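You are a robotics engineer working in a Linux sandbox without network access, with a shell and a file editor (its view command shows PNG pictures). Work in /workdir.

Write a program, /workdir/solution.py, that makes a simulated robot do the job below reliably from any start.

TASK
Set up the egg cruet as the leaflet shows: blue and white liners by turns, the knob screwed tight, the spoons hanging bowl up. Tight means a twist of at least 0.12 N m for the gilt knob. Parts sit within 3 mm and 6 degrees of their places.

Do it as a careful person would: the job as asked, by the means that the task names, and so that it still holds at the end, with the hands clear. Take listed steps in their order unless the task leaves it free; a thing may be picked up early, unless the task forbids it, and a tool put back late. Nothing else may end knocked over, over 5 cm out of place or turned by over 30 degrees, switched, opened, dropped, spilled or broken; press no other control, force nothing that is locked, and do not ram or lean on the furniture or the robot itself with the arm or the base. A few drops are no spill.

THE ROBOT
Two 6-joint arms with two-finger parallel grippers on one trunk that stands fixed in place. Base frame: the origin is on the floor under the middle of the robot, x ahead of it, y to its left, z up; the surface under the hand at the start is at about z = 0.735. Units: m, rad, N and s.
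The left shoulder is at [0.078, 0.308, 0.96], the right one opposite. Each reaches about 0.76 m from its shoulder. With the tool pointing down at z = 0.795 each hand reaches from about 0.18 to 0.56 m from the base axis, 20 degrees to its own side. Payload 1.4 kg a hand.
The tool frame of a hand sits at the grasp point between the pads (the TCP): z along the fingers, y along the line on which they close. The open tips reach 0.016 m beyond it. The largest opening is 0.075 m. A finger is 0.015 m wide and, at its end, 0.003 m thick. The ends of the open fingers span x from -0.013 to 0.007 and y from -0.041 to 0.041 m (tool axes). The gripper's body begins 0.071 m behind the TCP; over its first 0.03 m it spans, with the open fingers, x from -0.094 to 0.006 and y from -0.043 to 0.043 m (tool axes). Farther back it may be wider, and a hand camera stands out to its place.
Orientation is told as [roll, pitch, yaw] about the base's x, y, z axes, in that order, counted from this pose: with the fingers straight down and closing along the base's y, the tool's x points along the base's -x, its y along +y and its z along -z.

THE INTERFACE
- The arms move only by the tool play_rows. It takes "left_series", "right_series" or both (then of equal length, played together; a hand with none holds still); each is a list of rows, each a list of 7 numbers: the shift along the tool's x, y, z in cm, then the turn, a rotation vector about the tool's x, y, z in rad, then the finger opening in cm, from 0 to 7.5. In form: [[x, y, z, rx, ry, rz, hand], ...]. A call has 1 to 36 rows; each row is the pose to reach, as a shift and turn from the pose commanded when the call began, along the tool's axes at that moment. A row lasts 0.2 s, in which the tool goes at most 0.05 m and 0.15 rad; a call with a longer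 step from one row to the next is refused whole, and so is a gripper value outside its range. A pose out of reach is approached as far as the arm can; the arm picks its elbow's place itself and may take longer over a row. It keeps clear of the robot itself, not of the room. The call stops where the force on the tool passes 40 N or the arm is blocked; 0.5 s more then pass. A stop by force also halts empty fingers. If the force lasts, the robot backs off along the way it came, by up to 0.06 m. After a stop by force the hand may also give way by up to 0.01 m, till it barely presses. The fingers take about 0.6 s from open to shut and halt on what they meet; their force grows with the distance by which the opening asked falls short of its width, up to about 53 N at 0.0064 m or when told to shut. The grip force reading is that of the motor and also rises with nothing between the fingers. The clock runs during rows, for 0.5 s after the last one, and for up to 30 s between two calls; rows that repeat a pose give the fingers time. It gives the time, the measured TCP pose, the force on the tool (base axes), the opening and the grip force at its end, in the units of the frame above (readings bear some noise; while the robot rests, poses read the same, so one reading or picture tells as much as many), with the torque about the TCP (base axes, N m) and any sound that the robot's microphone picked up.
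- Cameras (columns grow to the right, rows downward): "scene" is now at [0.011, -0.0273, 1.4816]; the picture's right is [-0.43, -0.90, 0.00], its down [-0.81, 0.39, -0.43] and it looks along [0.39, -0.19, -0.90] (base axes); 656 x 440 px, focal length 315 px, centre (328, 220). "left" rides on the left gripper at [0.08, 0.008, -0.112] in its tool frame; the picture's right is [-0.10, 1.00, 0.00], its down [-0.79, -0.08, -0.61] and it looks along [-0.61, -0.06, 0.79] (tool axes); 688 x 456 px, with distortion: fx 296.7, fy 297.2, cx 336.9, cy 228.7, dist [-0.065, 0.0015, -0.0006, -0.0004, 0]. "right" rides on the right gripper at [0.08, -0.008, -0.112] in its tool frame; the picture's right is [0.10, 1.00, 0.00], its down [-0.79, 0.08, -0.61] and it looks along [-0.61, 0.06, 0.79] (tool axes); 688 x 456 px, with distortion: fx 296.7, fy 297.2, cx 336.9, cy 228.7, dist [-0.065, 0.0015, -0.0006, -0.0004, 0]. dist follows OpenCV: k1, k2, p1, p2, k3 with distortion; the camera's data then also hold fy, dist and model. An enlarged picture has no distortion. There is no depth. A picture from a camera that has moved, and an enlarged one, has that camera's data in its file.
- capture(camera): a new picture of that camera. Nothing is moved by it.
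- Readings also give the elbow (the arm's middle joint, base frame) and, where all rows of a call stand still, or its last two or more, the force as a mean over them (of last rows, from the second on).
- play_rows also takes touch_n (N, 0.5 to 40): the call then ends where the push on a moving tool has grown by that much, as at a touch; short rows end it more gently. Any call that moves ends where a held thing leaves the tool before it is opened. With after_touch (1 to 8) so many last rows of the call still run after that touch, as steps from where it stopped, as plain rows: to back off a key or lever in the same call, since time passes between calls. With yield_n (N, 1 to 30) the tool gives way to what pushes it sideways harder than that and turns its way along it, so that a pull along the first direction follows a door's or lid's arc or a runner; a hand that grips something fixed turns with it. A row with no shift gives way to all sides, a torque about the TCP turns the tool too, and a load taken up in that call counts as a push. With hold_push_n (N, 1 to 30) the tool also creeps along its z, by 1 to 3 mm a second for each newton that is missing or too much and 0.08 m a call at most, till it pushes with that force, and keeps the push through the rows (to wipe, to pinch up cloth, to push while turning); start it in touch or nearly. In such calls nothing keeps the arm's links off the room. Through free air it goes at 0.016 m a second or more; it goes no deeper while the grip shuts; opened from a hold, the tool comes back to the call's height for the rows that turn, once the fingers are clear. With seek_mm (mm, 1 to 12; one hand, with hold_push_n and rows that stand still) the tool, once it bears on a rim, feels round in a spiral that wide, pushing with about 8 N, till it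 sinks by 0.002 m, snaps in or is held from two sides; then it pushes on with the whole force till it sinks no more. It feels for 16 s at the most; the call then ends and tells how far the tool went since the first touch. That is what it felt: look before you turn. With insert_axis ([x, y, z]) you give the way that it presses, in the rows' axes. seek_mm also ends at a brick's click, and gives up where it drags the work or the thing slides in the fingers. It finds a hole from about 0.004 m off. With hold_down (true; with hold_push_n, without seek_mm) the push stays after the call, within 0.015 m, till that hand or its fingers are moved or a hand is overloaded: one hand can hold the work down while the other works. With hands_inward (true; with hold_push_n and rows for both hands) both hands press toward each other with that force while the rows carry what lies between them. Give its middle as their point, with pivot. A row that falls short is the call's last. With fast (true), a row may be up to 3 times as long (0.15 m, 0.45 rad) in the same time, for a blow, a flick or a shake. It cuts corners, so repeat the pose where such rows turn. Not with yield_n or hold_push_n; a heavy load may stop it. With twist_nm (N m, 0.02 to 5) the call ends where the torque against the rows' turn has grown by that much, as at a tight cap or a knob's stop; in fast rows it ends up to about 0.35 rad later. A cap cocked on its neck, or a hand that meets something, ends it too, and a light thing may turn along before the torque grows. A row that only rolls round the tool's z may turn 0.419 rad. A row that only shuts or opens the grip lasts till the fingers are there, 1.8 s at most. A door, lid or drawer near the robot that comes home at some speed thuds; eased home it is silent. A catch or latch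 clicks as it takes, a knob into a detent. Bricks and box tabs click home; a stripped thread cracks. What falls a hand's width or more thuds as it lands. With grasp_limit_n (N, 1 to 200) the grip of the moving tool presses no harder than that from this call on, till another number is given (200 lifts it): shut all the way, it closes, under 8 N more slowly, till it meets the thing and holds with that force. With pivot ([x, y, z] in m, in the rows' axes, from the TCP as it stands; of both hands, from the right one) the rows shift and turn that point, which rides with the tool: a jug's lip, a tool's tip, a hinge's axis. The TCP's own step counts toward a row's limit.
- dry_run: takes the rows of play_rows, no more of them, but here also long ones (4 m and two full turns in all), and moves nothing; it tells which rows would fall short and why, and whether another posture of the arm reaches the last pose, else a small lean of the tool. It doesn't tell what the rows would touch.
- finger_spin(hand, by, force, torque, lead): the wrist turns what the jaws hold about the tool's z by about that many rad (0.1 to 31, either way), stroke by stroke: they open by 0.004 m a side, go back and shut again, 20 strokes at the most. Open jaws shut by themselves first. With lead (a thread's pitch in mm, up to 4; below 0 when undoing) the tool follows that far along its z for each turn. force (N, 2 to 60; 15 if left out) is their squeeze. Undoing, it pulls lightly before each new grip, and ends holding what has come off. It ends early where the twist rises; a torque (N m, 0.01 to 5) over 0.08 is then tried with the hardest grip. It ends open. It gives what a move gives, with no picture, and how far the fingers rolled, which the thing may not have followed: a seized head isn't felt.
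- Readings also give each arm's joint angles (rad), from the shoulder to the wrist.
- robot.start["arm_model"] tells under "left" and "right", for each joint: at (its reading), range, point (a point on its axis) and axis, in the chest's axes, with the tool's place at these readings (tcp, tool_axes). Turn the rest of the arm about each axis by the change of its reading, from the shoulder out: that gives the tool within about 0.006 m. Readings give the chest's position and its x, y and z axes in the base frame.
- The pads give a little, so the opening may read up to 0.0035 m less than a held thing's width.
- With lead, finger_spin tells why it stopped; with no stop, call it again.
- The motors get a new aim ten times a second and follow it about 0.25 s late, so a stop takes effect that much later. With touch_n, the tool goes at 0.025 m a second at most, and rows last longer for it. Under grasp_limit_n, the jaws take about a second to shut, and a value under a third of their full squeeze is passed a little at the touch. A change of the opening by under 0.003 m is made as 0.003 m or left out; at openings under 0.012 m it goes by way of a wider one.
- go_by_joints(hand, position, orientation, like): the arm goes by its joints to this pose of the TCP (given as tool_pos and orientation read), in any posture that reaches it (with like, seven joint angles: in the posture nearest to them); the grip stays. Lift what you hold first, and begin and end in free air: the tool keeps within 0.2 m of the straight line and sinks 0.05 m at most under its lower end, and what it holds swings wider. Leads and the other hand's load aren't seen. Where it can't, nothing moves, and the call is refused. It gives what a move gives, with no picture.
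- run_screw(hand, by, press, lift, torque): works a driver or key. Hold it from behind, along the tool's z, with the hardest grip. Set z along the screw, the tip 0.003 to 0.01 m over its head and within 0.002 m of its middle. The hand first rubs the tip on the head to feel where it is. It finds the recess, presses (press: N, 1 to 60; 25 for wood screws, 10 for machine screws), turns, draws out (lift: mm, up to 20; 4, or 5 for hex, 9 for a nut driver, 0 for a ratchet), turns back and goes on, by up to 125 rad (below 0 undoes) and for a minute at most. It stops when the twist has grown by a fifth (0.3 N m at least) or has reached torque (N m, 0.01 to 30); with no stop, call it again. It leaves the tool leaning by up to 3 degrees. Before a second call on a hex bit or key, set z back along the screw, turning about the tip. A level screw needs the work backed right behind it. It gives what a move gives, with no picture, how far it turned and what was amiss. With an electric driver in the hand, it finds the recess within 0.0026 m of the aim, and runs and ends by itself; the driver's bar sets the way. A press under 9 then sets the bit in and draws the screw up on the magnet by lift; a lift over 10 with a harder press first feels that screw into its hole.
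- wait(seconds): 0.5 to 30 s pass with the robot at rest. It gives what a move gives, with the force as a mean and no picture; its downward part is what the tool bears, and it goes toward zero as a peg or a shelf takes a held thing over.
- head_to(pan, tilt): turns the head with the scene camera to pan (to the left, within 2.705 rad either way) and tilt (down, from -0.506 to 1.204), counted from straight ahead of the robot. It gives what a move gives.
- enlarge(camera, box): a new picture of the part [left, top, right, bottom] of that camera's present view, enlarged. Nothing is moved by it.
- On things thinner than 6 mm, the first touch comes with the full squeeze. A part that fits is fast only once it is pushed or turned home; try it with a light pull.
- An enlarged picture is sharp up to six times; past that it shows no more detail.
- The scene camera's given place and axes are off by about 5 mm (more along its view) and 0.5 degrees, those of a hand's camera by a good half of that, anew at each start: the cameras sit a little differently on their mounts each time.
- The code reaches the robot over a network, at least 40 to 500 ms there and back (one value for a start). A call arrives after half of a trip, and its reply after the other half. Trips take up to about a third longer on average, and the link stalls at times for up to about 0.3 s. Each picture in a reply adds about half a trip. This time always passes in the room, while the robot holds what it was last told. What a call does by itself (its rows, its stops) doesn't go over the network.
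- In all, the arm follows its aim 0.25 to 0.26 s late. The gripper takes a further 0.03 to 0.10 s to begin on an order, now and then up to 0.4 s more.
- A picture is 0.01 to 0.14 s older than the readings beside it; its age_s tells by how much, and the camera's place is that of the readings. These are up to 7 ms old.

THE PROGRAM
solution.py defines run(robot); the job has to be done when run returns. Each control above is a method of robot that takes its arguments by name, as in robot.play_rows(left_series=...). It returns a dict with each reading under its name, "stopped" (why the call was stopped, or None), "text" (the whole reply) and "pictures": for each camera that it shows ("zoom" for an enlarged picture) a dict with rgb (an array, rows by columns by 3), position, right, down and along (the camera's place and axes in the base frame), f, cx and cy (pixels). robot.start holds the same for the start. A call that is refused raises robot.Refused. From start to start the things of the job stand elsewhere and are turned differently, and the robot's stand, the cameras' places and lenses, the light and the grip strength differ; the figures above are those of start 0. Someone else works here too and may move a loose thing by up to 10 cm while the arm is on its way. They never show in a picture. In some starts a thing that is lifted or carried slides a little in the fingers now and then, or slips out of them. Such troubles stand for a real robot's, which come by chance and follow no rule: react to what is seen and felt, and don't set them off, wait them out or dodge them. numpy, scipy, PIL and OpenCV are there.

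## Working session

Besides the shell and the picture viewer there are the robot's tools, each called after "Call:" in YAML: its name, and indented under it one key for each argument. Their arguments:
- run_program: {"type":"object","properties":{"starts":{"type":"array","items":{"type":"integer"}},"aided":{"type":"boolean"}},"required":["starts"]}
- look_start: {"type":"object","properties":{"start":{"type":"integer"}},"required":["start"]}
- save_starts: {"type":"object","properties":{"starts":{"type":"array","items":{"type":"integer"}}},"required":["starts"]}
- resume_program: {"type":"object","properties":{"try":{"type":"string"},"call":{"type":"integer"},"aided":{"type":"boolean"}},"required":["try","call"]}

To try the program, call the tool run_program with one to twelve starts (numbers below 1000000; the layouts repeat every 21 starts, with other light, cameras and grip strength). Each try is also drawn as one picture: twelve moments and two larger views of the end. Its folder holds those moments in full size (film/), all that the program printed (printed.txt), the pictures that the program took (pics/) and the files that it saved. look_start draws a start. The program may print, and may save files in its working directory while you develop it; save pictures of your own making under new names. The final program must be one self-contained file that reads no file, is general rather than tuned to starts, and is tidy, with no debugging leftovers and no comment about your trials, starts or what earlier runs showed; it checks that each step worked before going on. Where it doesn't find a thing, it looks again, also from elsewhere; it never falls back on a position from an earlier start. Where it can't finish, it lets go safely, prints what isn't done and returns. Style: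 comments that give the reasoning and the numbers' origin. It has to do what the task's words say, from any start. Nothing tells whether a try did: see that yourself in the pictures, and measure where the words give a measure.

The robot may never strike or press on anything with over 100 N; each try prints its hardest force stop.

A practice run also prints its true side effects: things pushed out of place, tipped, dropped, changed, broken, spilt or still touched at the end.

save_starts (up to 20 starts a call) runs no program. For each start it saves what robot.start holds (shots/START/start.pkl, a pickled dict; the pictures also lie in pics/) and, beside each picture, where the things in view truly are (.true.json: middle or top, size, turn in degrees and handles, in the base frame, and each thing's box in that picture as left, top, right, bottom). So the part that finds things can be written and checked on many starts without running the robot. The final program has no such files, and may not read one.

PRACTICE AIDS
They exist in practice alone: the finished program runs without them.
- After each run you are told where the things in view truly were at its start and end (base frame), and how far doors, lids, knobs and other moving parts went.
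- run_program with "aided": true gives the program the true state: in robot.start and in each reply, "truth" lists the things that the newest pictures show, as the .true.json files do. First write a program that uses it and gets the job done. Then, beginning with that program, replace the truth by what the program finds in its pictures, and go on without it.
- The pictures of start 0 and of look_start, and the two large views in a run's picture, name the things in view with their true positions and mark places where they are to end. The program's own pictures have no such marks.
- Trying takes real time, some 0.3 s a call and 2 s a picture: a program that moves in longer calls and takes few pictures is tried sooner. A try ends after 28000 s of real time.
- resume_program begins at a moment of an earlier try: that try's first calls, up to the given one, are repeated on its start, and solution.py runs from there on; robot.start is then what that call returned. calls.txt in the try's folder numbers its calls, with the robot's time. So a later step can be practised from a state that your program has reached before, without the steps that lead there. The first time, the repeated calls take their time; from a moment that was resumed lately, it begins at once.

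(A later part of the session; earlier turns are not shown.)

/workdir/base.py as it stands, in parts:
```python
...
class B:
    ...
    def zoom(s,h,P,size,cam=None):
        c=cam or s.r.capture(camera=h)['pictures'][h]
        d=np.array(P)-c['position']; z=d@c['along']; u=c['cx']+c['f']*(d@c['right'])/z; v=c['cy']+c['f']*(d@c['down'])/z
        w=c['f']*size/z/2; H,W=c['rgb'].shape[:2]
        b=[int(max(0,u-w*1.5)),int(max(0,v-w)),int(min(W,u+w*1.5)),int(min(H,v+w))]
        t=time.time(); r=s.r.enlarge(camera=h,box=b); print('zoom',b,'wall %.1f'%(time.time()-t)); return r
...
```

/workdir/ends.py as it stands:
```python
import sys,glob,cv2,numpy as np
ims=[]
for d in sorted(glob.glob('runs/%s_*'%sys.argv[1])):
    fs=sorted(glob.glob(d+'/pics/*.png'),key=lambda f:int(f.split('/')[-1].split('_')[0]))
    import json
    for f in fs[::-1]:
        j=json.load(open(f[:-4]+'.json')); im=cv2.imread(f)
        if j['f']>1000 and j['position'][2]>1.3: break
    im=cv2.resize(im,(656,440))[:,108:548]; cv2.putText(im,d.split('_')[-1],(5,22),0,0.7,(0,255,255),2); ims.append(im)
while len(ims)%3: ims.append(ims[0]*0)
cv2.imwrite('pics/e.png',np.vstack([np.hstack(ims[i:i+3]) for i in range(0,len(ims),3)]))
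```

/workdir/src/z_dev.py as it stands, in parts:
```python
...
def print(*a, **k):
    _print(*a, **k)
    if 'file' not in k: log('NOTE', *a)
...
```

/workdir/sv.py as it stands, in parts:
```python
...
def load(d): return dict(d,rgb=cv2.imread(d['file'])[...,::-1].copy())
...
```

```bash
cd /workdir; ls runs/032_start21/pics | head -24 | tr '\n' ' '; ls runs/032_start21/film; cat src/z_dev.py; python - <<'E'
import json
print(json.dumps(json.load(open('shots/0/pics/000_scene.true.json')))[:1800])
E
```

```text
000_left.json 000_left.png 000_right.json 000_right.png 000_scene.json 000_scene.png 006_scene.json 006_scene.png 007_zoom.json 007_zoom.png 008_zoom.json 008_zoom.png 009_zoom.json 009_zoom.png 010_zoom.json 010_zoom.png 011_zoom.json 011_zoom.png 012_zoom.json 012_zoom.png 013_zoom.json 013_zoom.png 014_zoom.json 014_zoom.png 00_0s.png
01_52s.png
02_117s.png
03_174s.png
04_271s.png
05_425s.png
06_665s.png
07_866s.png
08_1078s.png
09_1273s.png
10_1565s.png
11_1881s.png


# ================================================================ development only
import pickle, time, traceback
np.set_printoptions(precision=4, suppress=True, linewidth=170)
_LOG = open('log.txt', 'w'); _REC = []; _STATE = dict(depth=0, n=0, t0=time.time(), job=None)
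def log(*a): print('[%3d %5.0f]' % (_STATE['n'], time.time() - _STATE['t0']), *a, file=_LOG, flush=True)
def ptxt(T): return '%s t%.1f y%.0f' % ((T[:3, 3] * 1000).round(1), tilt_of(T) / DEG, yaw_of(T) / DEG)
def dtxt(A, B): d = difference(A, B); return '%s %s' % ((d[:3] * 1000).round(1), (d[3:] / DEG).round(1))
def _registry():
    out = {}
    for name in ('STAND', 'CUP', 'BLUE_LINER', 'RING', 'KNOB', 'KNOB_HEAD', 'SPOON', 'RACK', 'LEAFLET', 'DECK'):
        for i, (s, _) in enumerate(globals()[name].pieces): out.setdefault(id(s), (name, i))
    for i, (s, _) in enumerate(hand_shape(0).pieces): out[id(s)] = ('hand', i)
    return out
_REG = _registry()
_view_init = View.__init__
def _vi(self, picture, camera): _view_init(self, picture, camera); self.picture = picture
View.__init__ = _vi
_locate_from = locate_from
def locate_from(sights, shape, guesses, window, spread, tries=3):
  m = _locate_from(sights, shape, guesses, window, spread, tries)
  for view, others in sights:
    if view.size[0] < 700 and 'along' in view.picture:
        hand = view.camera[2, 3] < 1.3
        if not hasattr(view, 'jpg'): view.jpg = cv2.imencode('.jpg', view.picture['rgb'], [1, 97, cv2.IMWRITE_JPEG_SAMPLING_FACTOR, cv2.IMWRITE_JPEG_SAMPLING_FACTOR_444])[1]
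        _REC.append(dict(n=_STATE['n'], jpg=view.jpg, lens={k: view.picture[k] for k in ('f', 'cx', 'cy')}, camera=view.camera.copy(), name=shape.name, hand=hand,
                         pieces=[(_REG.get(id(s)), T) for s, T in shape.pieces], guesses=np.array(guesses), window=window, spread=spread, tries=tries,
                         others=[(_REG.get(id(s)), T) for s, T in others], pose=m.pose, score=m.score, tag=_STATE.get('tag')))
        if hand: log('  #%d %s %.2f' % (len(_REC) - 1, shape.name, m.score), dtxt(m.pose, guesses[len(guesses) // 2]))
  return m
def _wrap(cls, name, after=None, before=None):
    f = getattr(cls, name)
    def g(self, *a, **k):
        if before: before(self, *a, **k)
        r = f(self, *a, **k)
        if after: after(self, r, *a, **k)
        return r
    setattr(cls, name, g)
def _moved(tag):
    return lambda s, r, goal, *a, **k: log(' ', tag, s.side[0], 'err', dtxt(s.tool, goal), 'F', s.reply[s.side + '_force'], 'w %.1f' % (s.width * 1000), s.reply['stopped'] or '')
_wrap(Arm, 'sink', _moved('sink')); _wrap(Arm, 'rise', lambda s, r, h, *a: _moved('rise')(s, r, s.aimed)); _wrap(Arm, 'travel', _moved('travel'))
_LAG = []
_wrap(Arm, 'play', lambda s, r, *a, **k: _LAG.append((_STATE['n'], s.side, s.aim, s.lead, s.q, r, s.reply[s.side + '_force'], s.load is not None)))
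_wrap(Arm, 'jaws', lambda s, r, *a, **k: log('  jaws', 'w %.1f' % (s.width * 1000), 'f', s.reply[s.side + '_grasp_force'], 'F', s.reply[s.side + '_force']))
_wrap(Job, 'calibrate', lambda s, r, arm: log('CAL', arm.side, (arm.errors[:6] / DEG).round(1), (arm.errors[6:9] * 1000).round(1), (arm.errors[12:15] * 1000).round(1)))
def _plan(s, p, *a, **k):
    _STATE['tag'] = 'take'
    log('TAKE', p.thing.shape.name, p.arm.side, 'cost %.2f' % p.cost, ptxt(p.thing.pose), 'turn %.0f' % (yaw_of(p.grip @ pose(rotation=FINGERS_DOWN)) / DEG),
        'pitch %.0f' % (np.arccos(np.clip(-p.grip[2, 2], -1, 1)) / DEG), '->', ptxt(p.place.pose), 'seat' if p.place.seat else 'RELAY')
_wrap(Job, 'take', before=_plan)
_wrap(Job, 'seat', None, lambda s, *a: _STATE.update(tag='seat'))
_wrap(Job, 'put_down', None, lambda s, *a: log('NOTE put down'))
_wrap(Arm, 'lower', lambda s, r, *a, **k: log('LEFT %.1f' % (r * 1000)))
def _load_before(s, arm, *a): _STATE['held'] = arm.tool @ arm.load.pose
_wrap(Job, 'sight_load', lambda s, r, arm, *a: log('  HELD', dtxt(arm.tool @ arm.load.pose, _STATE['held']), 'firm %.2f' % _STATE['firm']), _load_before)
def _lined(s, tool, arm, helper, place, goal, aside): log('  LINED', dtxt(arm.tool @ arm.load.pose, tool @ arm.load.pose), 'target', dtxt(tool @ arm.load.pose, goal))
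_wrap(Job, 'line_up', _lined)
_wrap(Job, 'insert', lambda s, r, *a: r or log('NOTE missed'))
def _entered(s, r, seat, T):
    ref = s.pose_on(seat) @ pose(mouth(seat.shape)); log('ENTER' if _STATE['tag'] != 'screw' else '  knob', seat.shape.name, 'ok' if r else 'OFF', dtxt(inv(ref) @ T @ pose(mouth(seat.shape)), np.eye(4)), 'firm %.2f' % _STATE['firm'], 'play %.1f' % (s.play / DEG))
_wrap(Scene, 'enter', _entered)
_wrap(Scene, 'turn_ring', lambda s, r, T: log('  play %.1f' % (s.play / DEG)))
_wrap(Arm, 'swing', lambda s, r, axis, grip, angles, **k: log('  swing %.0f' % (yaw_of(inv(axis) @ s.tool @ inv(grip)) / DEG), 'F', s.reply[s.side + '_force'], 'T', s.reply[s.side + '_torque'], (r or '')[:18]))
_wrap(Planner, 'stroke', lambda s, r, *a: (_STATE.update(tag='screw'), log('STROKE', r[0].side, 'pitch %.0f sweep %.0f' % (np.arccos(-r[1][2, 2]) / DEG, r[2] / DEG))))
_wrap(Job, 'grip_knob', lambda s, r, arm, knob, grip: log('  knob z %.1f' % (1000 * (knob.pose[2, 3] - s.scene.stand.pose[2, 3]))))
_wrap(Job, 'tighten', lambda s, r: log('NOTE tight z %.1f' % (1000 * (s.scene.seated(KNOB)[0].pose[2, 3] - s.scene.stand.pose[2, 3]))))
_locate = locate
def locate(view, shape, guesses, window, spread, others=(), tries=3):
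    m = _locate(view, shape, guesses, window, spread, others, tries)
    if tuple(window) == (3 * MM, 3 * MM, 0): log('  CHECK', shape.name, ptxt(guesses[0]), '%.2f' % m.score)
    return m
_across = fit_across
def fit_across(first, second, shape, T, spread):
    m = _across(first, second, shape, T, spread); v = second[0]
    _REC.append(dict(n=_STATE['n'], jpg=cv2.imencode('.jpg', v.picture['rgb'], [1, 97, cv2.IMWRITE_JPEG_SAMPLING_FACTOR, cv2.IMWRITE_JPEG_SAMPLING_FACTOR_444])[1], lens={k: v.picture[k] for k in ('f', 'cx', 'cy')}, camera=v.camera.copy(), name=shape.name, hand=True,
                     pieces=[(_REG.get(id(s)), P) for s, P in shape.pieces], guesses=np.array([T]), others=[(_REG.get(id(s)), P) for s, P in second[1]], pose=m.pose, score=m.score, tag='across', spread=spread))
    log('  #%d ACROSS %.2f' % (len(_REC) - 1, m.score), dtxt(m.pose, T)); return m
_wrap(Job, 'inspect', lambda s, r, *a: log('NOTE inspected', s.scene.things[-1].shape.name, ptxt(s.scene.things[-1].pose)), lambda s, sh, p: log('TAKE inspect left cost 0 %s turn 0 pitch 0' % (p * 1000).round()))
_all_round = locate_all_round
def locate_all_round(sights, shape, point, is_free):
    pickle.dump(dict(shape=shape.name, point=point, things=[(t.shape.name, t.pose) for t in _STATE['scene'].things], views=[(v.picture, v.camera, [(_REG.get(id(s)), T) for s, T in o]) for v, o in sights]), open('insp%d.pkl' % _STATE['n'], 'wb'))
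    return _all_round(sights, shape, point, is_free)
_wrap(Job, 'look_round', lambda s, r: log('NOTE looked round, missing', {k.name: v for k, v in s.scene.missing().items()}, 'loose', '; '.join(t.shape.name + ptxt(t.pose) for t in s.scene.loose(*KIT) if t not in _STATE['known'])), lambda s: log('TAKE look left cost 0 x turn 0 pitch 0'))
def _tiles(s, r):
    for x, y in product((-0.14, 0.02, 0.2), (-0.36, -0.12, 0.12, 0.36)): s.enlarged(s.middle + np.array(box((x - 0.07, x + 0.07), (y - 0.1, y + 0.1), (0,))))
    log('LAST')
_wrap(Scene, 'find_fixtures', _tiles)
_wrap(Job, 'sight_ring', lambda s, r, arm, drift, others: log('  ringyaw', arm.side, '%.1f' % (wrap(yaw_of(inv(drift @ s.scene.stand.pose) @ r), 60 * DEG) / DEG)))
_wrap(Job, 'call_helper', lambda s, r, arm, depth: log('  HELPER', r and 'across %.2f far %.2f' % (abs(unit((r.tool @ r.mount - arm.tool @ arm.load.pose)[:3, 3]) @ arm.tool[:3, 1]), np.linalg.norm((r.tool @ r.mount - arm.tool @ arm.load.pose)[:3, 3]))) or r or log('NOTE no helper'))
_fit = fit
def fit(sights, shape, T, reach, expected, spread):
    m = _fit(sights, shape, T, reach, expected, spread)
    if reach == 2 * MM: _STATE['firm'] = m.score

    if reach == 1.2 * MM:
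        _STATE['firm'] = max(m.score, _STATE['firm'] if _STATE.get('fT') is expected else 0); _STATE['fT'] = expected
    return m
_print = print
def print(*a, **k):
    _print(*a, **k)
    if 'file' not in k: log('NOTE', *a)
def _surveyed(s, r):
    _STATE['scene'] = s; log('  stand', ptxt(s.stand.pose)); old = _STATE.get('known', []); _STATE['known'] = list(s.things)
    log('SURVEY missing', {k.name: v for k, v in s.missing().items()}, 'new', '; '.join(t.shape.name + ptxt(t.pose) for t in s.loose(*KIT) if t not in old and (old or t.shape is KNOB or tilt_of(t.pose) > 0.1)), *(['traces', [(p * 1000).round()[:2] for p in s.traces]] if s.traces else []))
_wrap(Scene, 'survey', _surveyed)
class _Robot:
    def __init__(s, r): s.r = r; s.start = r.start; s.Refused = r.Refused
    def __getattr__(s, name):
        def f(**k):
            r = getattr(s.r, name)(**k); _STATE['n'] += name != 'dry_run'; _STATE['reply'] = r
            if _STATE['n'] > 1800: raise SystemExit('too many calls')
            if name == 'wait': log('NOTE wait', r['left_torque'][2], r['right_torque'][2])
            if r.get('truth'): _STATE['truth'] = r['truth']
            extra = [l for l in r['text'].split('\n') if any(w in l.lower() for w in ('sound', 'heard', 'short', 'slip', 'left the', 'touch', 'stop', 'sank', 'felt'))]
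            if extra: log('   TEXT', name, extra)
            return r
        return f
_run = run
def run(robot):
    try: (globals().get('experiment') or _run)(_Robot(robot))
    except Exception: log(traceback.format_exc()); print(traceback.format_exc()[-300:])
    finally: log('END'); pickle.dump(_REC, open('rec.pkl', 'wb')); pickle.dump(_LAG, open('lag.pkl', 'wb'))
{"time_s": 0.0, "things": [{"name": "silver egg cup", "centre": [0.579, 0.005, 0.756], "size": [0.045, 0.045, 0.043], "yaw": 98.0, "tilt": 0, "foot_top_z": [0.735, 0.778], "box": [217, 160, 237, 180]}, {"name": "blue china liner", "centre": [0.391, -0.053, 0.76], "size": [0.041, 0.041, 0.035], "yaw": -50.0, "tilt": 0, "foot_top_z": [0.743, 0.778], "box": [263, 208, 280, 227]}, {"name": "silver egg cup", "centre": [0.221, -0.368, 0.76], "size": [0.045, 0.045, 0.043], "yaw": 91.0, "tilt": 14, "foot_top_z": [0.734, 0.787], "box": [404, 214, 426, 233]}, {"name": "white china liner", "centre": [0.439, 0.046, 0.76], "size": [0.041, 0.041, 0.035], "yaw": 31.0, "tilt": 0, "foot_top_z": [0.743, 0.778], "box": [219, 207, 237, 226]}, {"name": "silver egg cup", "centre": [0.292, 0.008, 0.764], "size": [0.045, 0.045, 0.043], "yaw": 151.0, "tilt": 0, "foot_top_z": [0.743, 0.786], "box": [251, 249, 272, 271]}, {"name": "blue china liner", "centre": [0.413, 0.122, 0.76], "size": [0.041, 0.041, 0.035], "yaw": -49.0, "tilt": 0, "foot_top_z": [0.743, 0.778], "box": [191, 228, 212, 247]}, {"name": "silver egg cup", "centre": [0.316, -0.451, 0.764], "size": [0.045, 0.045, 0.043], "yaw": 89.0, "tilt": 0, "foot_top_z": [0.743, 0.786], "box": [412, 171, 432, 193]}, {"name": "white china liner", "centre": [0.31, -0.351, 0.76], "size": [0.041, 0.041, 0.035], "yaw": -82.0, "tilt": 0, "foot_top_z": [0.743, 0.778], "box": [382, 189,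 399, 208]}, {"name": "silver egg cup", "centre": [0.277, 0.1, 0.764], "size": [0.045, 0.045, 0.043], "yaw": -38.0, "tilt": 0, "foot_top_z": [0.743, 0.786], "box": [215, 271, 238, 293]}, {"name": "blue china liner", "centre": [0.38, -0.465, 0.76], "size": [0.041, 0.041, 0.035], "yaw": -89.0, "tilt": 0, "foot_top_z": [0.743, 0.778], "box": [405, 154, 422, 172]}, {"name": 
```

View /workdir/runs/032_start21/film.png

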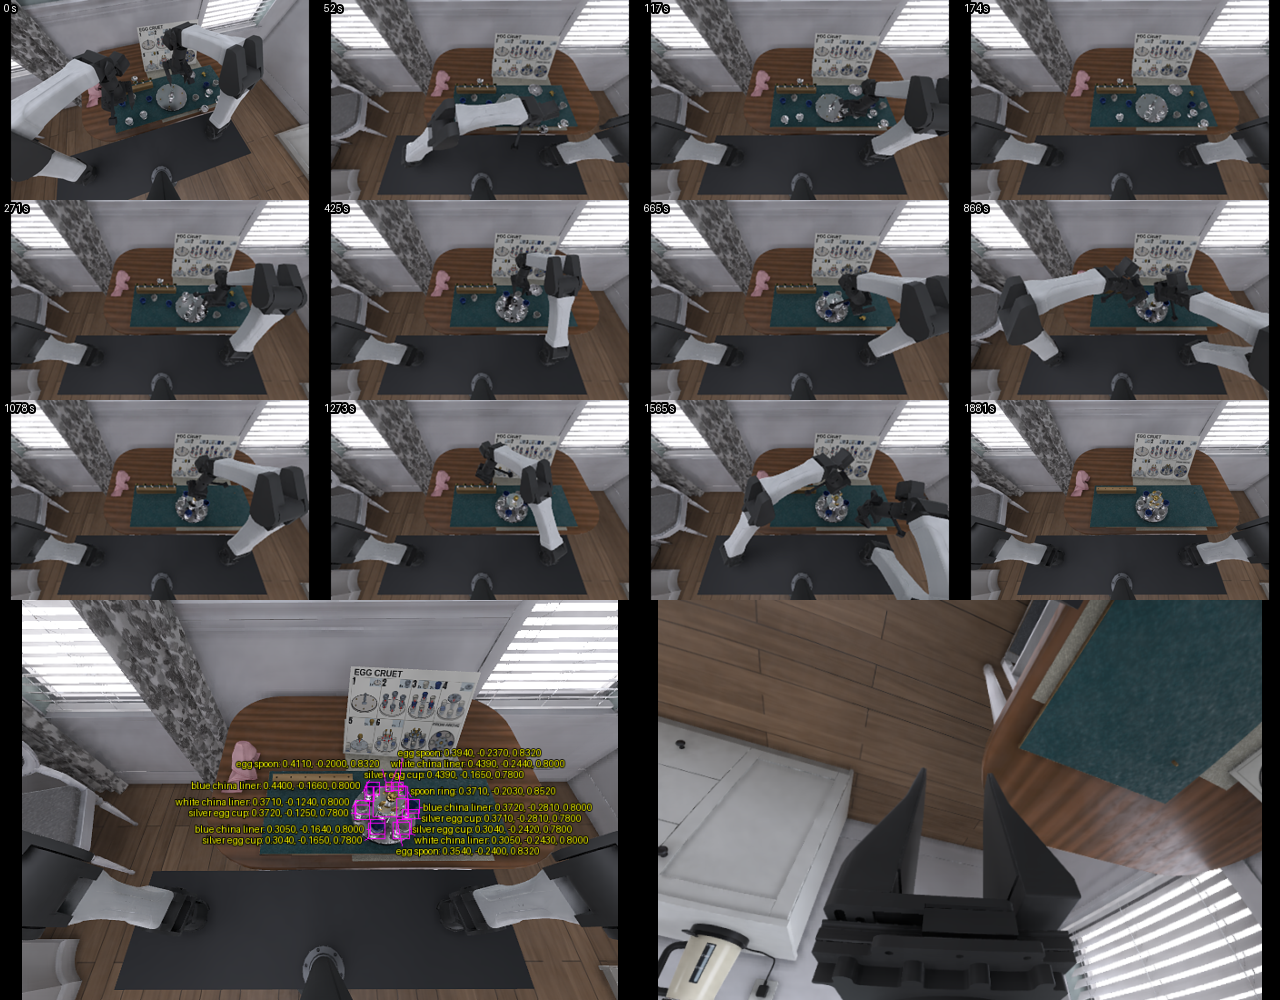

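```bash
cd /workdir; for d in runs/003_start4 runs/004_start4 runs/005_start4; do ls $d/pics/*.png | xargs -n1 basename | head -24 | tr '\n' ' '; echo; done; python - <<'E'
import cv2,glob,numpy as np
fs=sorted(glob.glob('/workdir/runs/003_start4/pics/*zoom.png'))[:12]
ims=[cv2.resize(cv2.imread(f),(328,220)) for f in fs]
for im,f in zip(ims,fs): cv2.putText(im,f.split('/')[-1],(5,15),0,0.5,(0,255,255),1)
while len(ims)%4: ims.append(ims[0]*0)
if ims: cv2.imwrite('/workdir/pics/a.png',np.vstack([np.hstack(ims[i:i+4]) for i in range(0,len(ims),4)]))
E
```

```text
000_left.png 000_right.png 000_scene.png 001_zoom.png 002_zoom.png 003_zoom.png 004_zoom.png 005_zoom.png 006_zoom.png 007_zoom.png 008_zoom.png 009_zoom.png 
000_left.png 000_right.png 000_scene.png 002_right.png 003_zoom.png 004_zoom.png 005_zoom.png 007_right.png 008_zoom.png 009_zoom.png 012_right.png 013_zoom.png 014_zoom.png 019_right.png 020_zoom.png 
000_left.png 000_right.png 000_scene.png 001_zoom.png 002_zoom.png 005_zoom.png 008_zoom.png 010_zoom.png 012_zoom.png 014_zoom.png 017_zoom.png 019_zoom.png 021_zoom.png 023_zoom.png 025_zoom.png 028_zoom.png 030_zoom.png 032_zoom.png 034_zoom.png 036_zoom.png 039_zoom.png 041_zoom.png 043_zoom.png 046_zoom.png xargs: basename: terminated by signal 13
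```

View /workdir/pics/a.png

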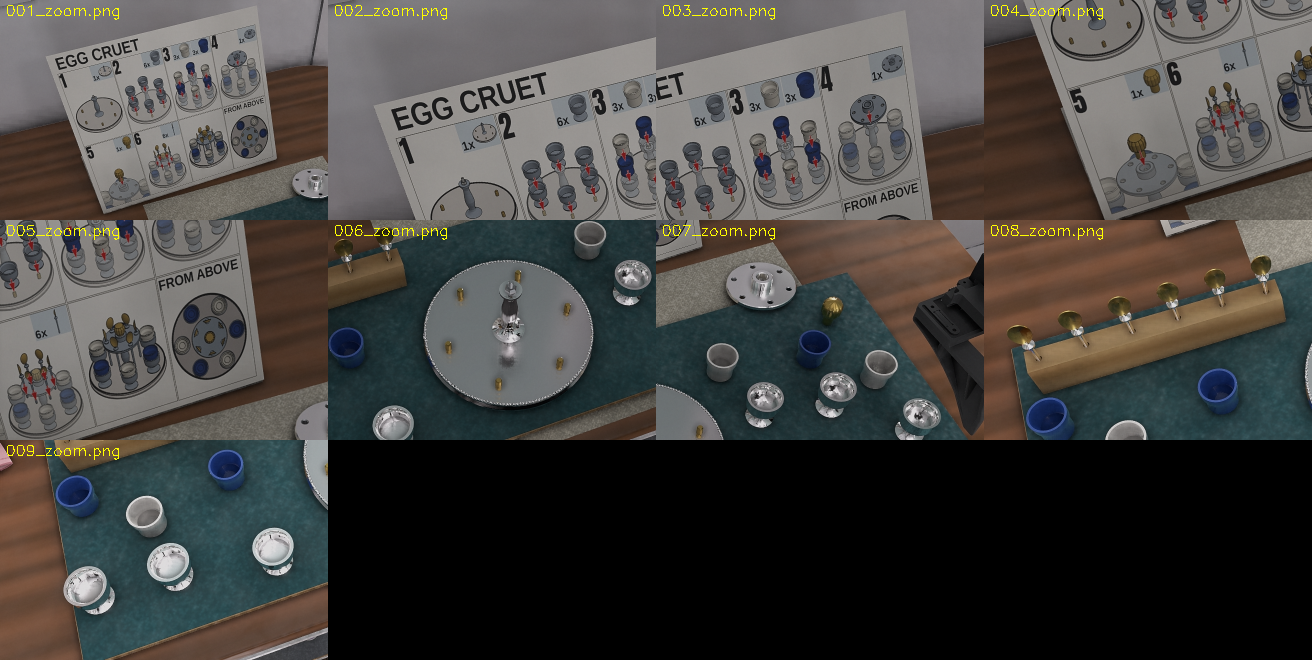

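```bash
cd /workdir; python - <<'E'
import cv2
im=cv2.imread('/workdir/runs/003_start4/pics/005_zoom.png'); print(im.shape)
cv2.imwrite('/workdir/pics/a.png',cv2.resize(im[60:420,0:540],None,fx=2.3,fy=2.3,interpolation=cv2.INTER_CUBIC))
E
python ends.py 032
```

```text
(440, 656, 3)
```

View /workdir/pics/a.png

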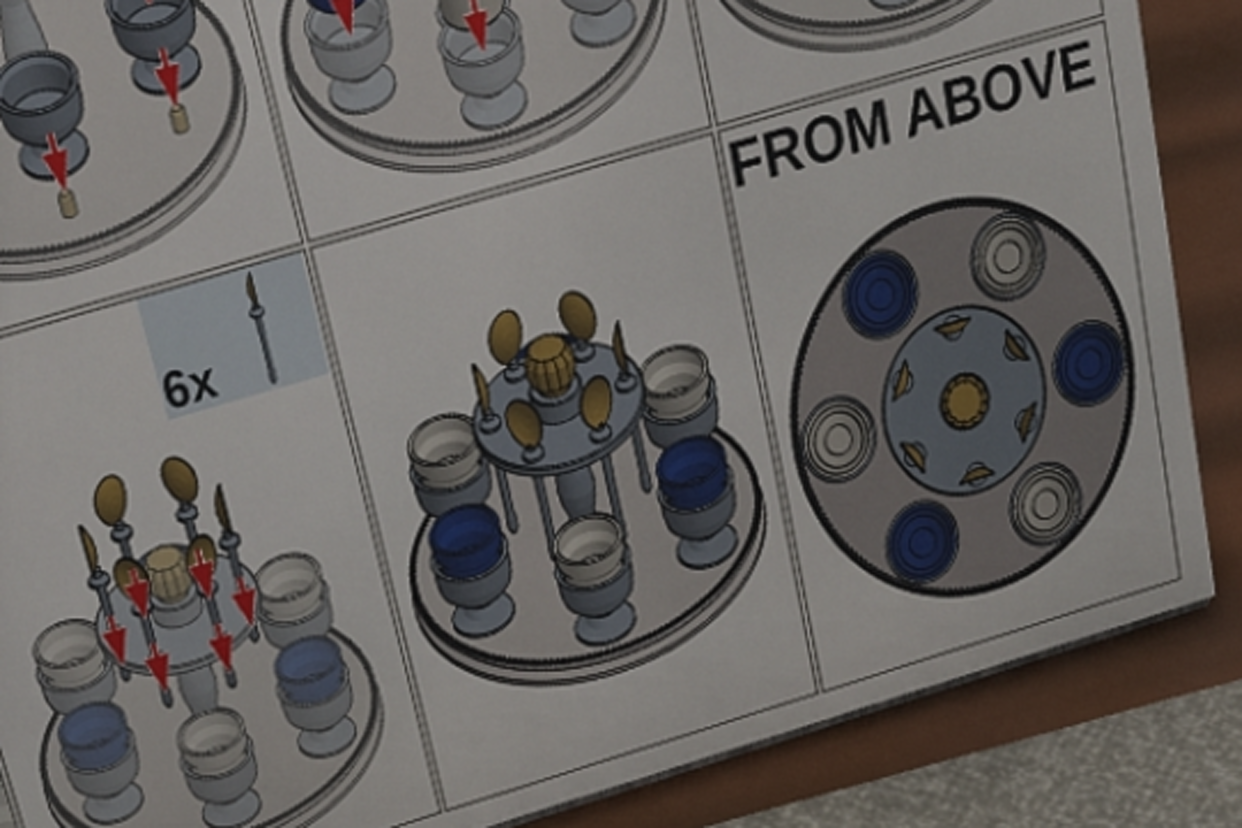

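View /workdir/pics/e.png

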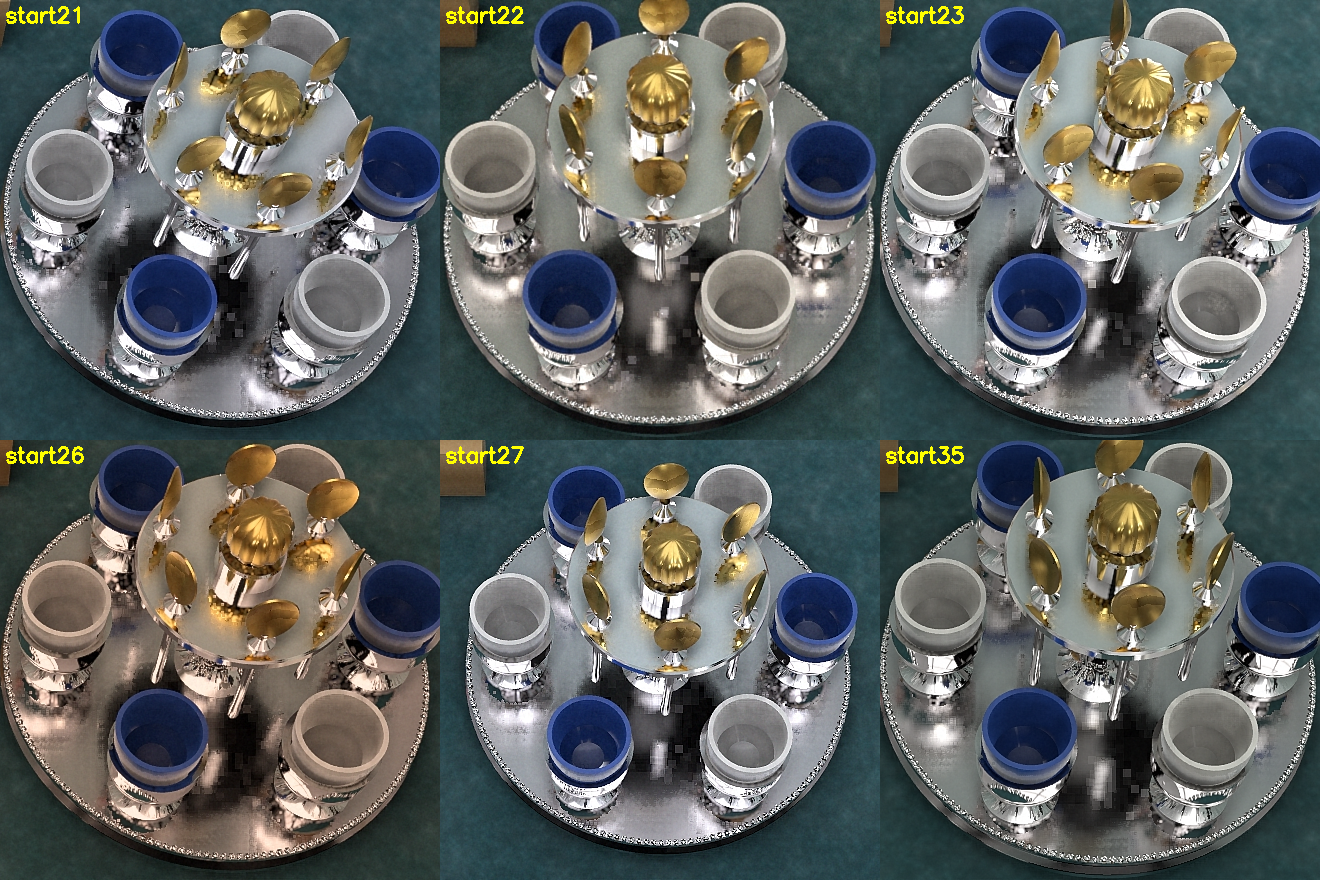

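```bash
cd /workdir; cp -r src /tmp/src_ctx12; for d in runs/032_*; do echo $d; grep -E "TAKE spoon|ENTER spoon" $d/log.txt | cut -c1-190; done | head -90
```

```text
runs/032_start21
[667  1234] TAKE spoon right cost 1.46 [513.3 -49.6 743.3] t0.3 y0 turn 75 pitch 20 -> [ 406.5 -244.5  777.2] t0.4 y122 seat
[700  1306] ENTER spoon ok [-0.9 -0.7  0.1] [-0.7 -0.6 86.5] firm 0.75 play 0.9
[706  1317] TAKE spoon left cost 1.17 [512.6 150.4 743.2] t0.3 y0 turn -90 pitch 40 -> [ 345.5 -211.3  777.5] t0.4 y1 seat
[754  1417] ENTER spoon ok [ 0.5 -1.3 -0.4] [ 0.7 -0.   0.1] firm 0.80 play 4.1
[761  1429] TAKE spoon right cost 0.86 [513.5 -99.6 743.4] t0.3 y0 turn -90 pitch 0 -> [ 425.4 -207.3  777. ] t0.4 y-176 seat
[804  1529] ENTER spoon ok [-0.1 -0.2 -0.2] [ 0.9 -0.6  1.6] firm 0.73 play 2.3
[804  1529] TAKE spoon left cost 1.48 [512.8 100.4 743.2] t0.3 y0 turn -90 pitch 35 -> [ 363.9 -176.8  777.2] t0.4 y-57 seat
[838  1605] ENTER spoon ok [ 1.4 -1.   0.3] [ 0.3 -0.  72.3] firm 0.65 play 3.4
[845  1615] TAKE spoon right cost 1.80 [513.   50.4 743.2] t0.3 y0 turn 75 pitch 35 -> [ 367.9 -246.3  777.5] t0.4 y64 seat
[953  1807] ENTER spoon ok [-0.3 -0.  -0.1] [  0.7  -0.2 -14. ] firm 0.77 play 8.4
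[959  1814] TAKE spoon right cost 1.39 [513.2   0.4 743.3] t0.3 y0 turn 0 pitch 40 -> [ 371.1 -247.7  777.5] t0.4 y69 seat
[992  1867] ENTER spoon ok [-0.6 -1.7  0.2] [-0.2  0.1 -3.8] firm 0.67 play 1.3
runs/032_start22
[584  1125] TAKE spoon left cost 1.67 [552.5 200.9 750.4] t0.3 y-0 turn -75 pitch 25 -> [444.1 -43.7 783.9] t0.2 y121 seat
[616  1190] ENTER spoon ok [-1.3  0.7 -0.1] [   0.3    0.8 -102.7] firm 0.74 play -0.2
[622  1202] TAKE spoon left cost 1.13 [552.6 250.9 750.4] t0.3 y-0 turn 60 pitch 35 -> [463.8  -9.8 783.8] t0.2 y179 seat
[655  1277] ENTER spoon ok [ 0.   1.5 -0.1] [ 0.2 -0.4  7.6] firm 0.83 play -2.9
[661  1290] TAKE spoon left cost 0.88 [552.4 150.9 750.3] t0.3 y-0 turn -75 pitch 25 -> [401.8 -42.7 784. ] t0.2 y57 seat
[695  1363] ENTER spoon ok [-0.8 -0.9  0.1] [  0.9   0.2 -16.3] firm 0.83 play -1.6
[701  1376] TAKE spoon left cost 0.92 [552.8 350.9 750.5] t0.3 y-0 turn 75 pitch 20 -> [445.   24.6 783.7] t0.2 y-122 seat
[733  1448] ENTER spoon ok [-0.4  0.9 -0.3] [ 0.6 -0.2  5.2] firm 0.72 play -2.4
[739  1462] TAKE spoon left cost 0.91 [552.3 100.9 750.2] t0.3 y-0 turn -75 pitch 30 -> [383.8  -7.3 783.9] t0.2 y-3 seat
[773  1539] ENTER spoon ok [ 0.4 -1.8  0.2] [-0.5 -0.1 -2.3] firm 0.80 play -1.4
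[779  1550] TAKE spoon left cost 0.91 [552.7 300.9 750.5] t0.3 y-0 turn 75 pitch 25 -> [404.9  26.  783.8] t0.2 y-62 seat
[812  1629] ENTER spoon ok [-0.4  2.2  0.1] [ 0.1 -0.4 -5.6] firm 0.72 play 2.9
runs/032_start23
[529  1041] TAKE spoon right cost 1.94 [555.3 -50.6 756.1] t0.3 y-1 turn 75 pitch 30 -> [ 464.3 -160.4  789.7] t0.0 y179 seat
[562  1105] ENTER spoon ok [-1.3 -0.1 -0.3] [  0.8   0.8 100.6] firm 0.77 play 0.1
[568  1116] TAKE spoon left cost 1.52 [557.9 199.4 756.5] t0.3 y-1 turn -75 pitch 45 -> [ 404.  -194.3  789.7] t0.0 y60 seat
[601  1187] ENTER spoon ok [ 0.8 -1.3  0. ] [  0.2  -0.1 -10.9] firm 0.79 play 1.1
[608  1198] TAKE spoon right cost 2.31 [555.8  -0.6 756.2] t0.3 y-1 turn 90 pitch 45 -> [ 444.6 -194.2  789.7] t0.0 y121 seat
[639  1273] ENTER spoon ok [2.  0.  0.2] [   0.3   -0.  -121.3] firm 0.77 play 0.8
[645  1285] TAKE spoon left cost 1.26 [557.4 149.4 756.5] t0.3 y-1 turn -75 pitch 40 -> [ 384.3 -160.   789.7] t0.0 y0 seat
[678  1364] ENTER spoon ok [ 0.3 -1.5  0. ] [ 0.7 -0.3 -0.4] firm 0.82 play 1.5
[685  1376] TAKE spoon left cost 1.61 [556.8  99.4 756.4] t0.3 y-1 turn -60 pitch 35 -> [ 403.6 -125.5  789.7] t0.0 y-59 seat
[717  1448] ENTER spoon ok [0.2 0.2 0.1] [ 0.2 -0.2 74.2] firm 0.78 play 2.2
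[723  1460] TAKE spoon right cost 1.95 [556.3  49.4 756.3] t0.3 y-1 turn 60 pitch 35 -> [ 443.2 -124.6  789.7] t0.0 y-118 seat
[756  1551] ENTER spoon ok [-0.8 -0.7 -0. ] [0.9 0.3 3.8] firm 0.72 play 0.3
runs/032_start26
[601  1108] TAKE spoon right cost 2.01 [548.7 -49.8 742.7] t0.3 y0 turn 75 pitch 30 -> [ 459.2 -159.7  776.4] t0.0 y-179 seat
[634  1171] ENTER spoon ok [-0.2 -1.4 -0.2] [  -0.7   -1.1 -175.7] firm 0.69 play -0.9
[640  1183] TAKE spoon left cost 1.50 [548.2 200.2 742.6] t0.3 y0 turn -75 pitch 45 -> [ 398.8 -194.7  776.4] t0.0 y59 seat
[673  1252] ENTER spoon ok [ 0.3 -1.5  0.4] [  0.3   0.1 -17.5] firm 0.81 play 0.7
[680  1265] TAKE spoon left cost 1.17 [548.3 150.2 742.6] t0.3 y0 turn -75 pitch 45 -> [ 379.2 -160.9  776.4] t0.0 y1 seat
[711  1334] ENTER spoon ok [ 1.5 -1.6 -0.1] [0.1 0.2 5.9] firm 0.90 play 0.5
[717  1345] TAKE spoon right cost 2.34 [548.6   0.2 742.7] t0.3 y0 turn 75 pitch 35 -> [ 439.6 -194.7  776.4] t0.0 y121 seat
[749  1416] ENTER spoon ok [-0.4 -1.1  0.4] [  -0.2    0.3 -122.7] firm 0.74 play 3.5
[756  1430] TAKE spoon right cost 1.29 [548.5  50.2 742.7] t0.3 y0 turn 60 pitch 40 -> [ 437.  -124.4  776.4] t0.0 y-116 seat
[788  1512] ENTER spoon ok [-0.9  1.5  0.3] [-0.1 -0.5  5.6] firm 0.66 play 1.0
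[794  1523] TAKE spoon left cost 1.51 [548.4 100.2 742.6] t0.3 y0 turn 0 pitch 35 -> [ 398.6 -126.   776.4] t0.0 y-59 seat
[825  1597] ENTER spoon ok [-0.9 -1.4 -0.3] [   0.9   -0.1 -131.4] firm 0.76 play -2.9
runs/032_start27
[580  1076] TAKE spoon left cost 1.01 [496.4 303.3 742.4] t0.3 y0 turn 90 pitch 25 -> [407.3 -57.2 776.9] t0.0 y-180 seat
[612  1141] ENTER spoon ok [-0.1  1.4 -0.1] [-0.8 -0.4  9.2] firm 0.68 play 0.2
[618  1152] TAKE spoon left cost 0.85 [497.2 103.3 742.6] t0.3 y0 turn -90 pitch 20 -> [347.5 -92.1 776.9] t0.0 y60 seat
[649  1219] ENTER spoon ok [-1.1 -0.6 -0. ] [ 0.7 -0.5 -3.6] firm 0.61 play 2.1
[655  1231] TAKE spoon left cost 0.76 [497.  153.3 742.6] t0.3 y0 turn -90 pitch 15 -> [327.3 -58.9 776.9] t0.0 y2 seat
[686  1302] ENTER spoon ok [ 1.3 -0.3  0.2] [ 0.9 -0.1  2.3] firm 0.65 play 1.3
[692  1313] TAKE spoon left cost 1.01 [496.6 253.3 742.5] t0.3 y0 turn 90 pitch 15 -> [346.4 -23.2 776.9] t0.0 y-59 seat
[725  1393] ENTER spoon ok [ 0.5  1.2 -0. ] [-0.6  0.1  6.3] firm 0.65 play 0.9
[731  1405] TAKE spoon right cost 1.61 [497.3  53.3 742.6] t0.3 y0 turn 75 pitch 30 -> [387.9 -91.6 776.9] t0.0 y121 seat
[774  1505] ENTER spoon ok [ 0.2 -2.   0. ] [  0.7  -1.1 -90. ] firm 0.70 play -0.4
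[774  1505] TAKE spoon left cost 0.79 [496.8 203.3 742.5] t0.3 y0 turn 75 pitch 20 -> [387.5 -22.8 776.9] t0.0 y-120 seat
[806  1591] ENTER spoon ok [ 1.3 -1.6 -0.3] [-0.1 -1.   4.5] firm 0.72 play -2.3
runs/032_start35
[595  1155] TAKE spoon left cost 3.09 [604.6 262.9 754.3] t0.4 y-0 turn -60 pitch 45 -> [512.5 -96.9 788.3] t0.0 y-180 seat
[629  1230] ENTER spoon ok [-1.3  1.5 -0.2] [   0.7   -0.2 -157.8] firm 0.75 play 0.5
[635  1242] TAKE spoon left cost 2.47 [603.8  62.9 754.2] t0.4 y-0 turn 0 pitch 45 -> [492.3 -62.2 788.3] t0.0 y-120 seat
[669  1319] ENTER spoon ok [ 1.1  1.  -0.4] [   0.7   -0.2 -151.9] firm 0.69 play -0.5
[675  1331] TAKE spoon right cost 2.30 [603.6  12.9 754.2] t0.4 y-0 turn 0 pitch 45 -> [ 492.  -131.8  788.3] t0.0 y119 seat
[707  1405] ENTER spoon ok [ 1.  -1.2 -0.2] [ -0.1  -0.3 -12.2] firm 0.77 play -0.9
[713  1418] TAKE spoon left cost 1.27 [604.4 212.9 754.3] t0.4 y-0 turn -60 pitch 40 -> [ 451.8 -131.1  788.3] t0.0 y59 seat
[746  1501] ENTER spoon ok [-0.3 -2.  -0.2] [-1.  -0.4 -1.1] firm 0.81 play -0.3
[753  1514] TAKE spoon left cost 1.24 [604.2 162.9 754.3] t0.4 y-0 turn -60 pitch 40 -> [432.5 -96.5 788.3] t0.0 y-1 seat
[785  1595] ENTER spoon ok [ 1.1 -1.6 -0.1] [-0.3 -0.4 -0.4] firm 0.60 play 2.2
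[791  1607] TAKE spoon left cost 1.50 [604.  112.9 754.3] t0.4 y-0 turn 0 pitch 35 -> [451.3 -63.  788.3] t0.0 y-58 seat
[825  1676] ENTER spoon ok [-0.2  2.7  0. ] [ -0.5  -0.3 -11.3] firm 0.71 play 6.2
```

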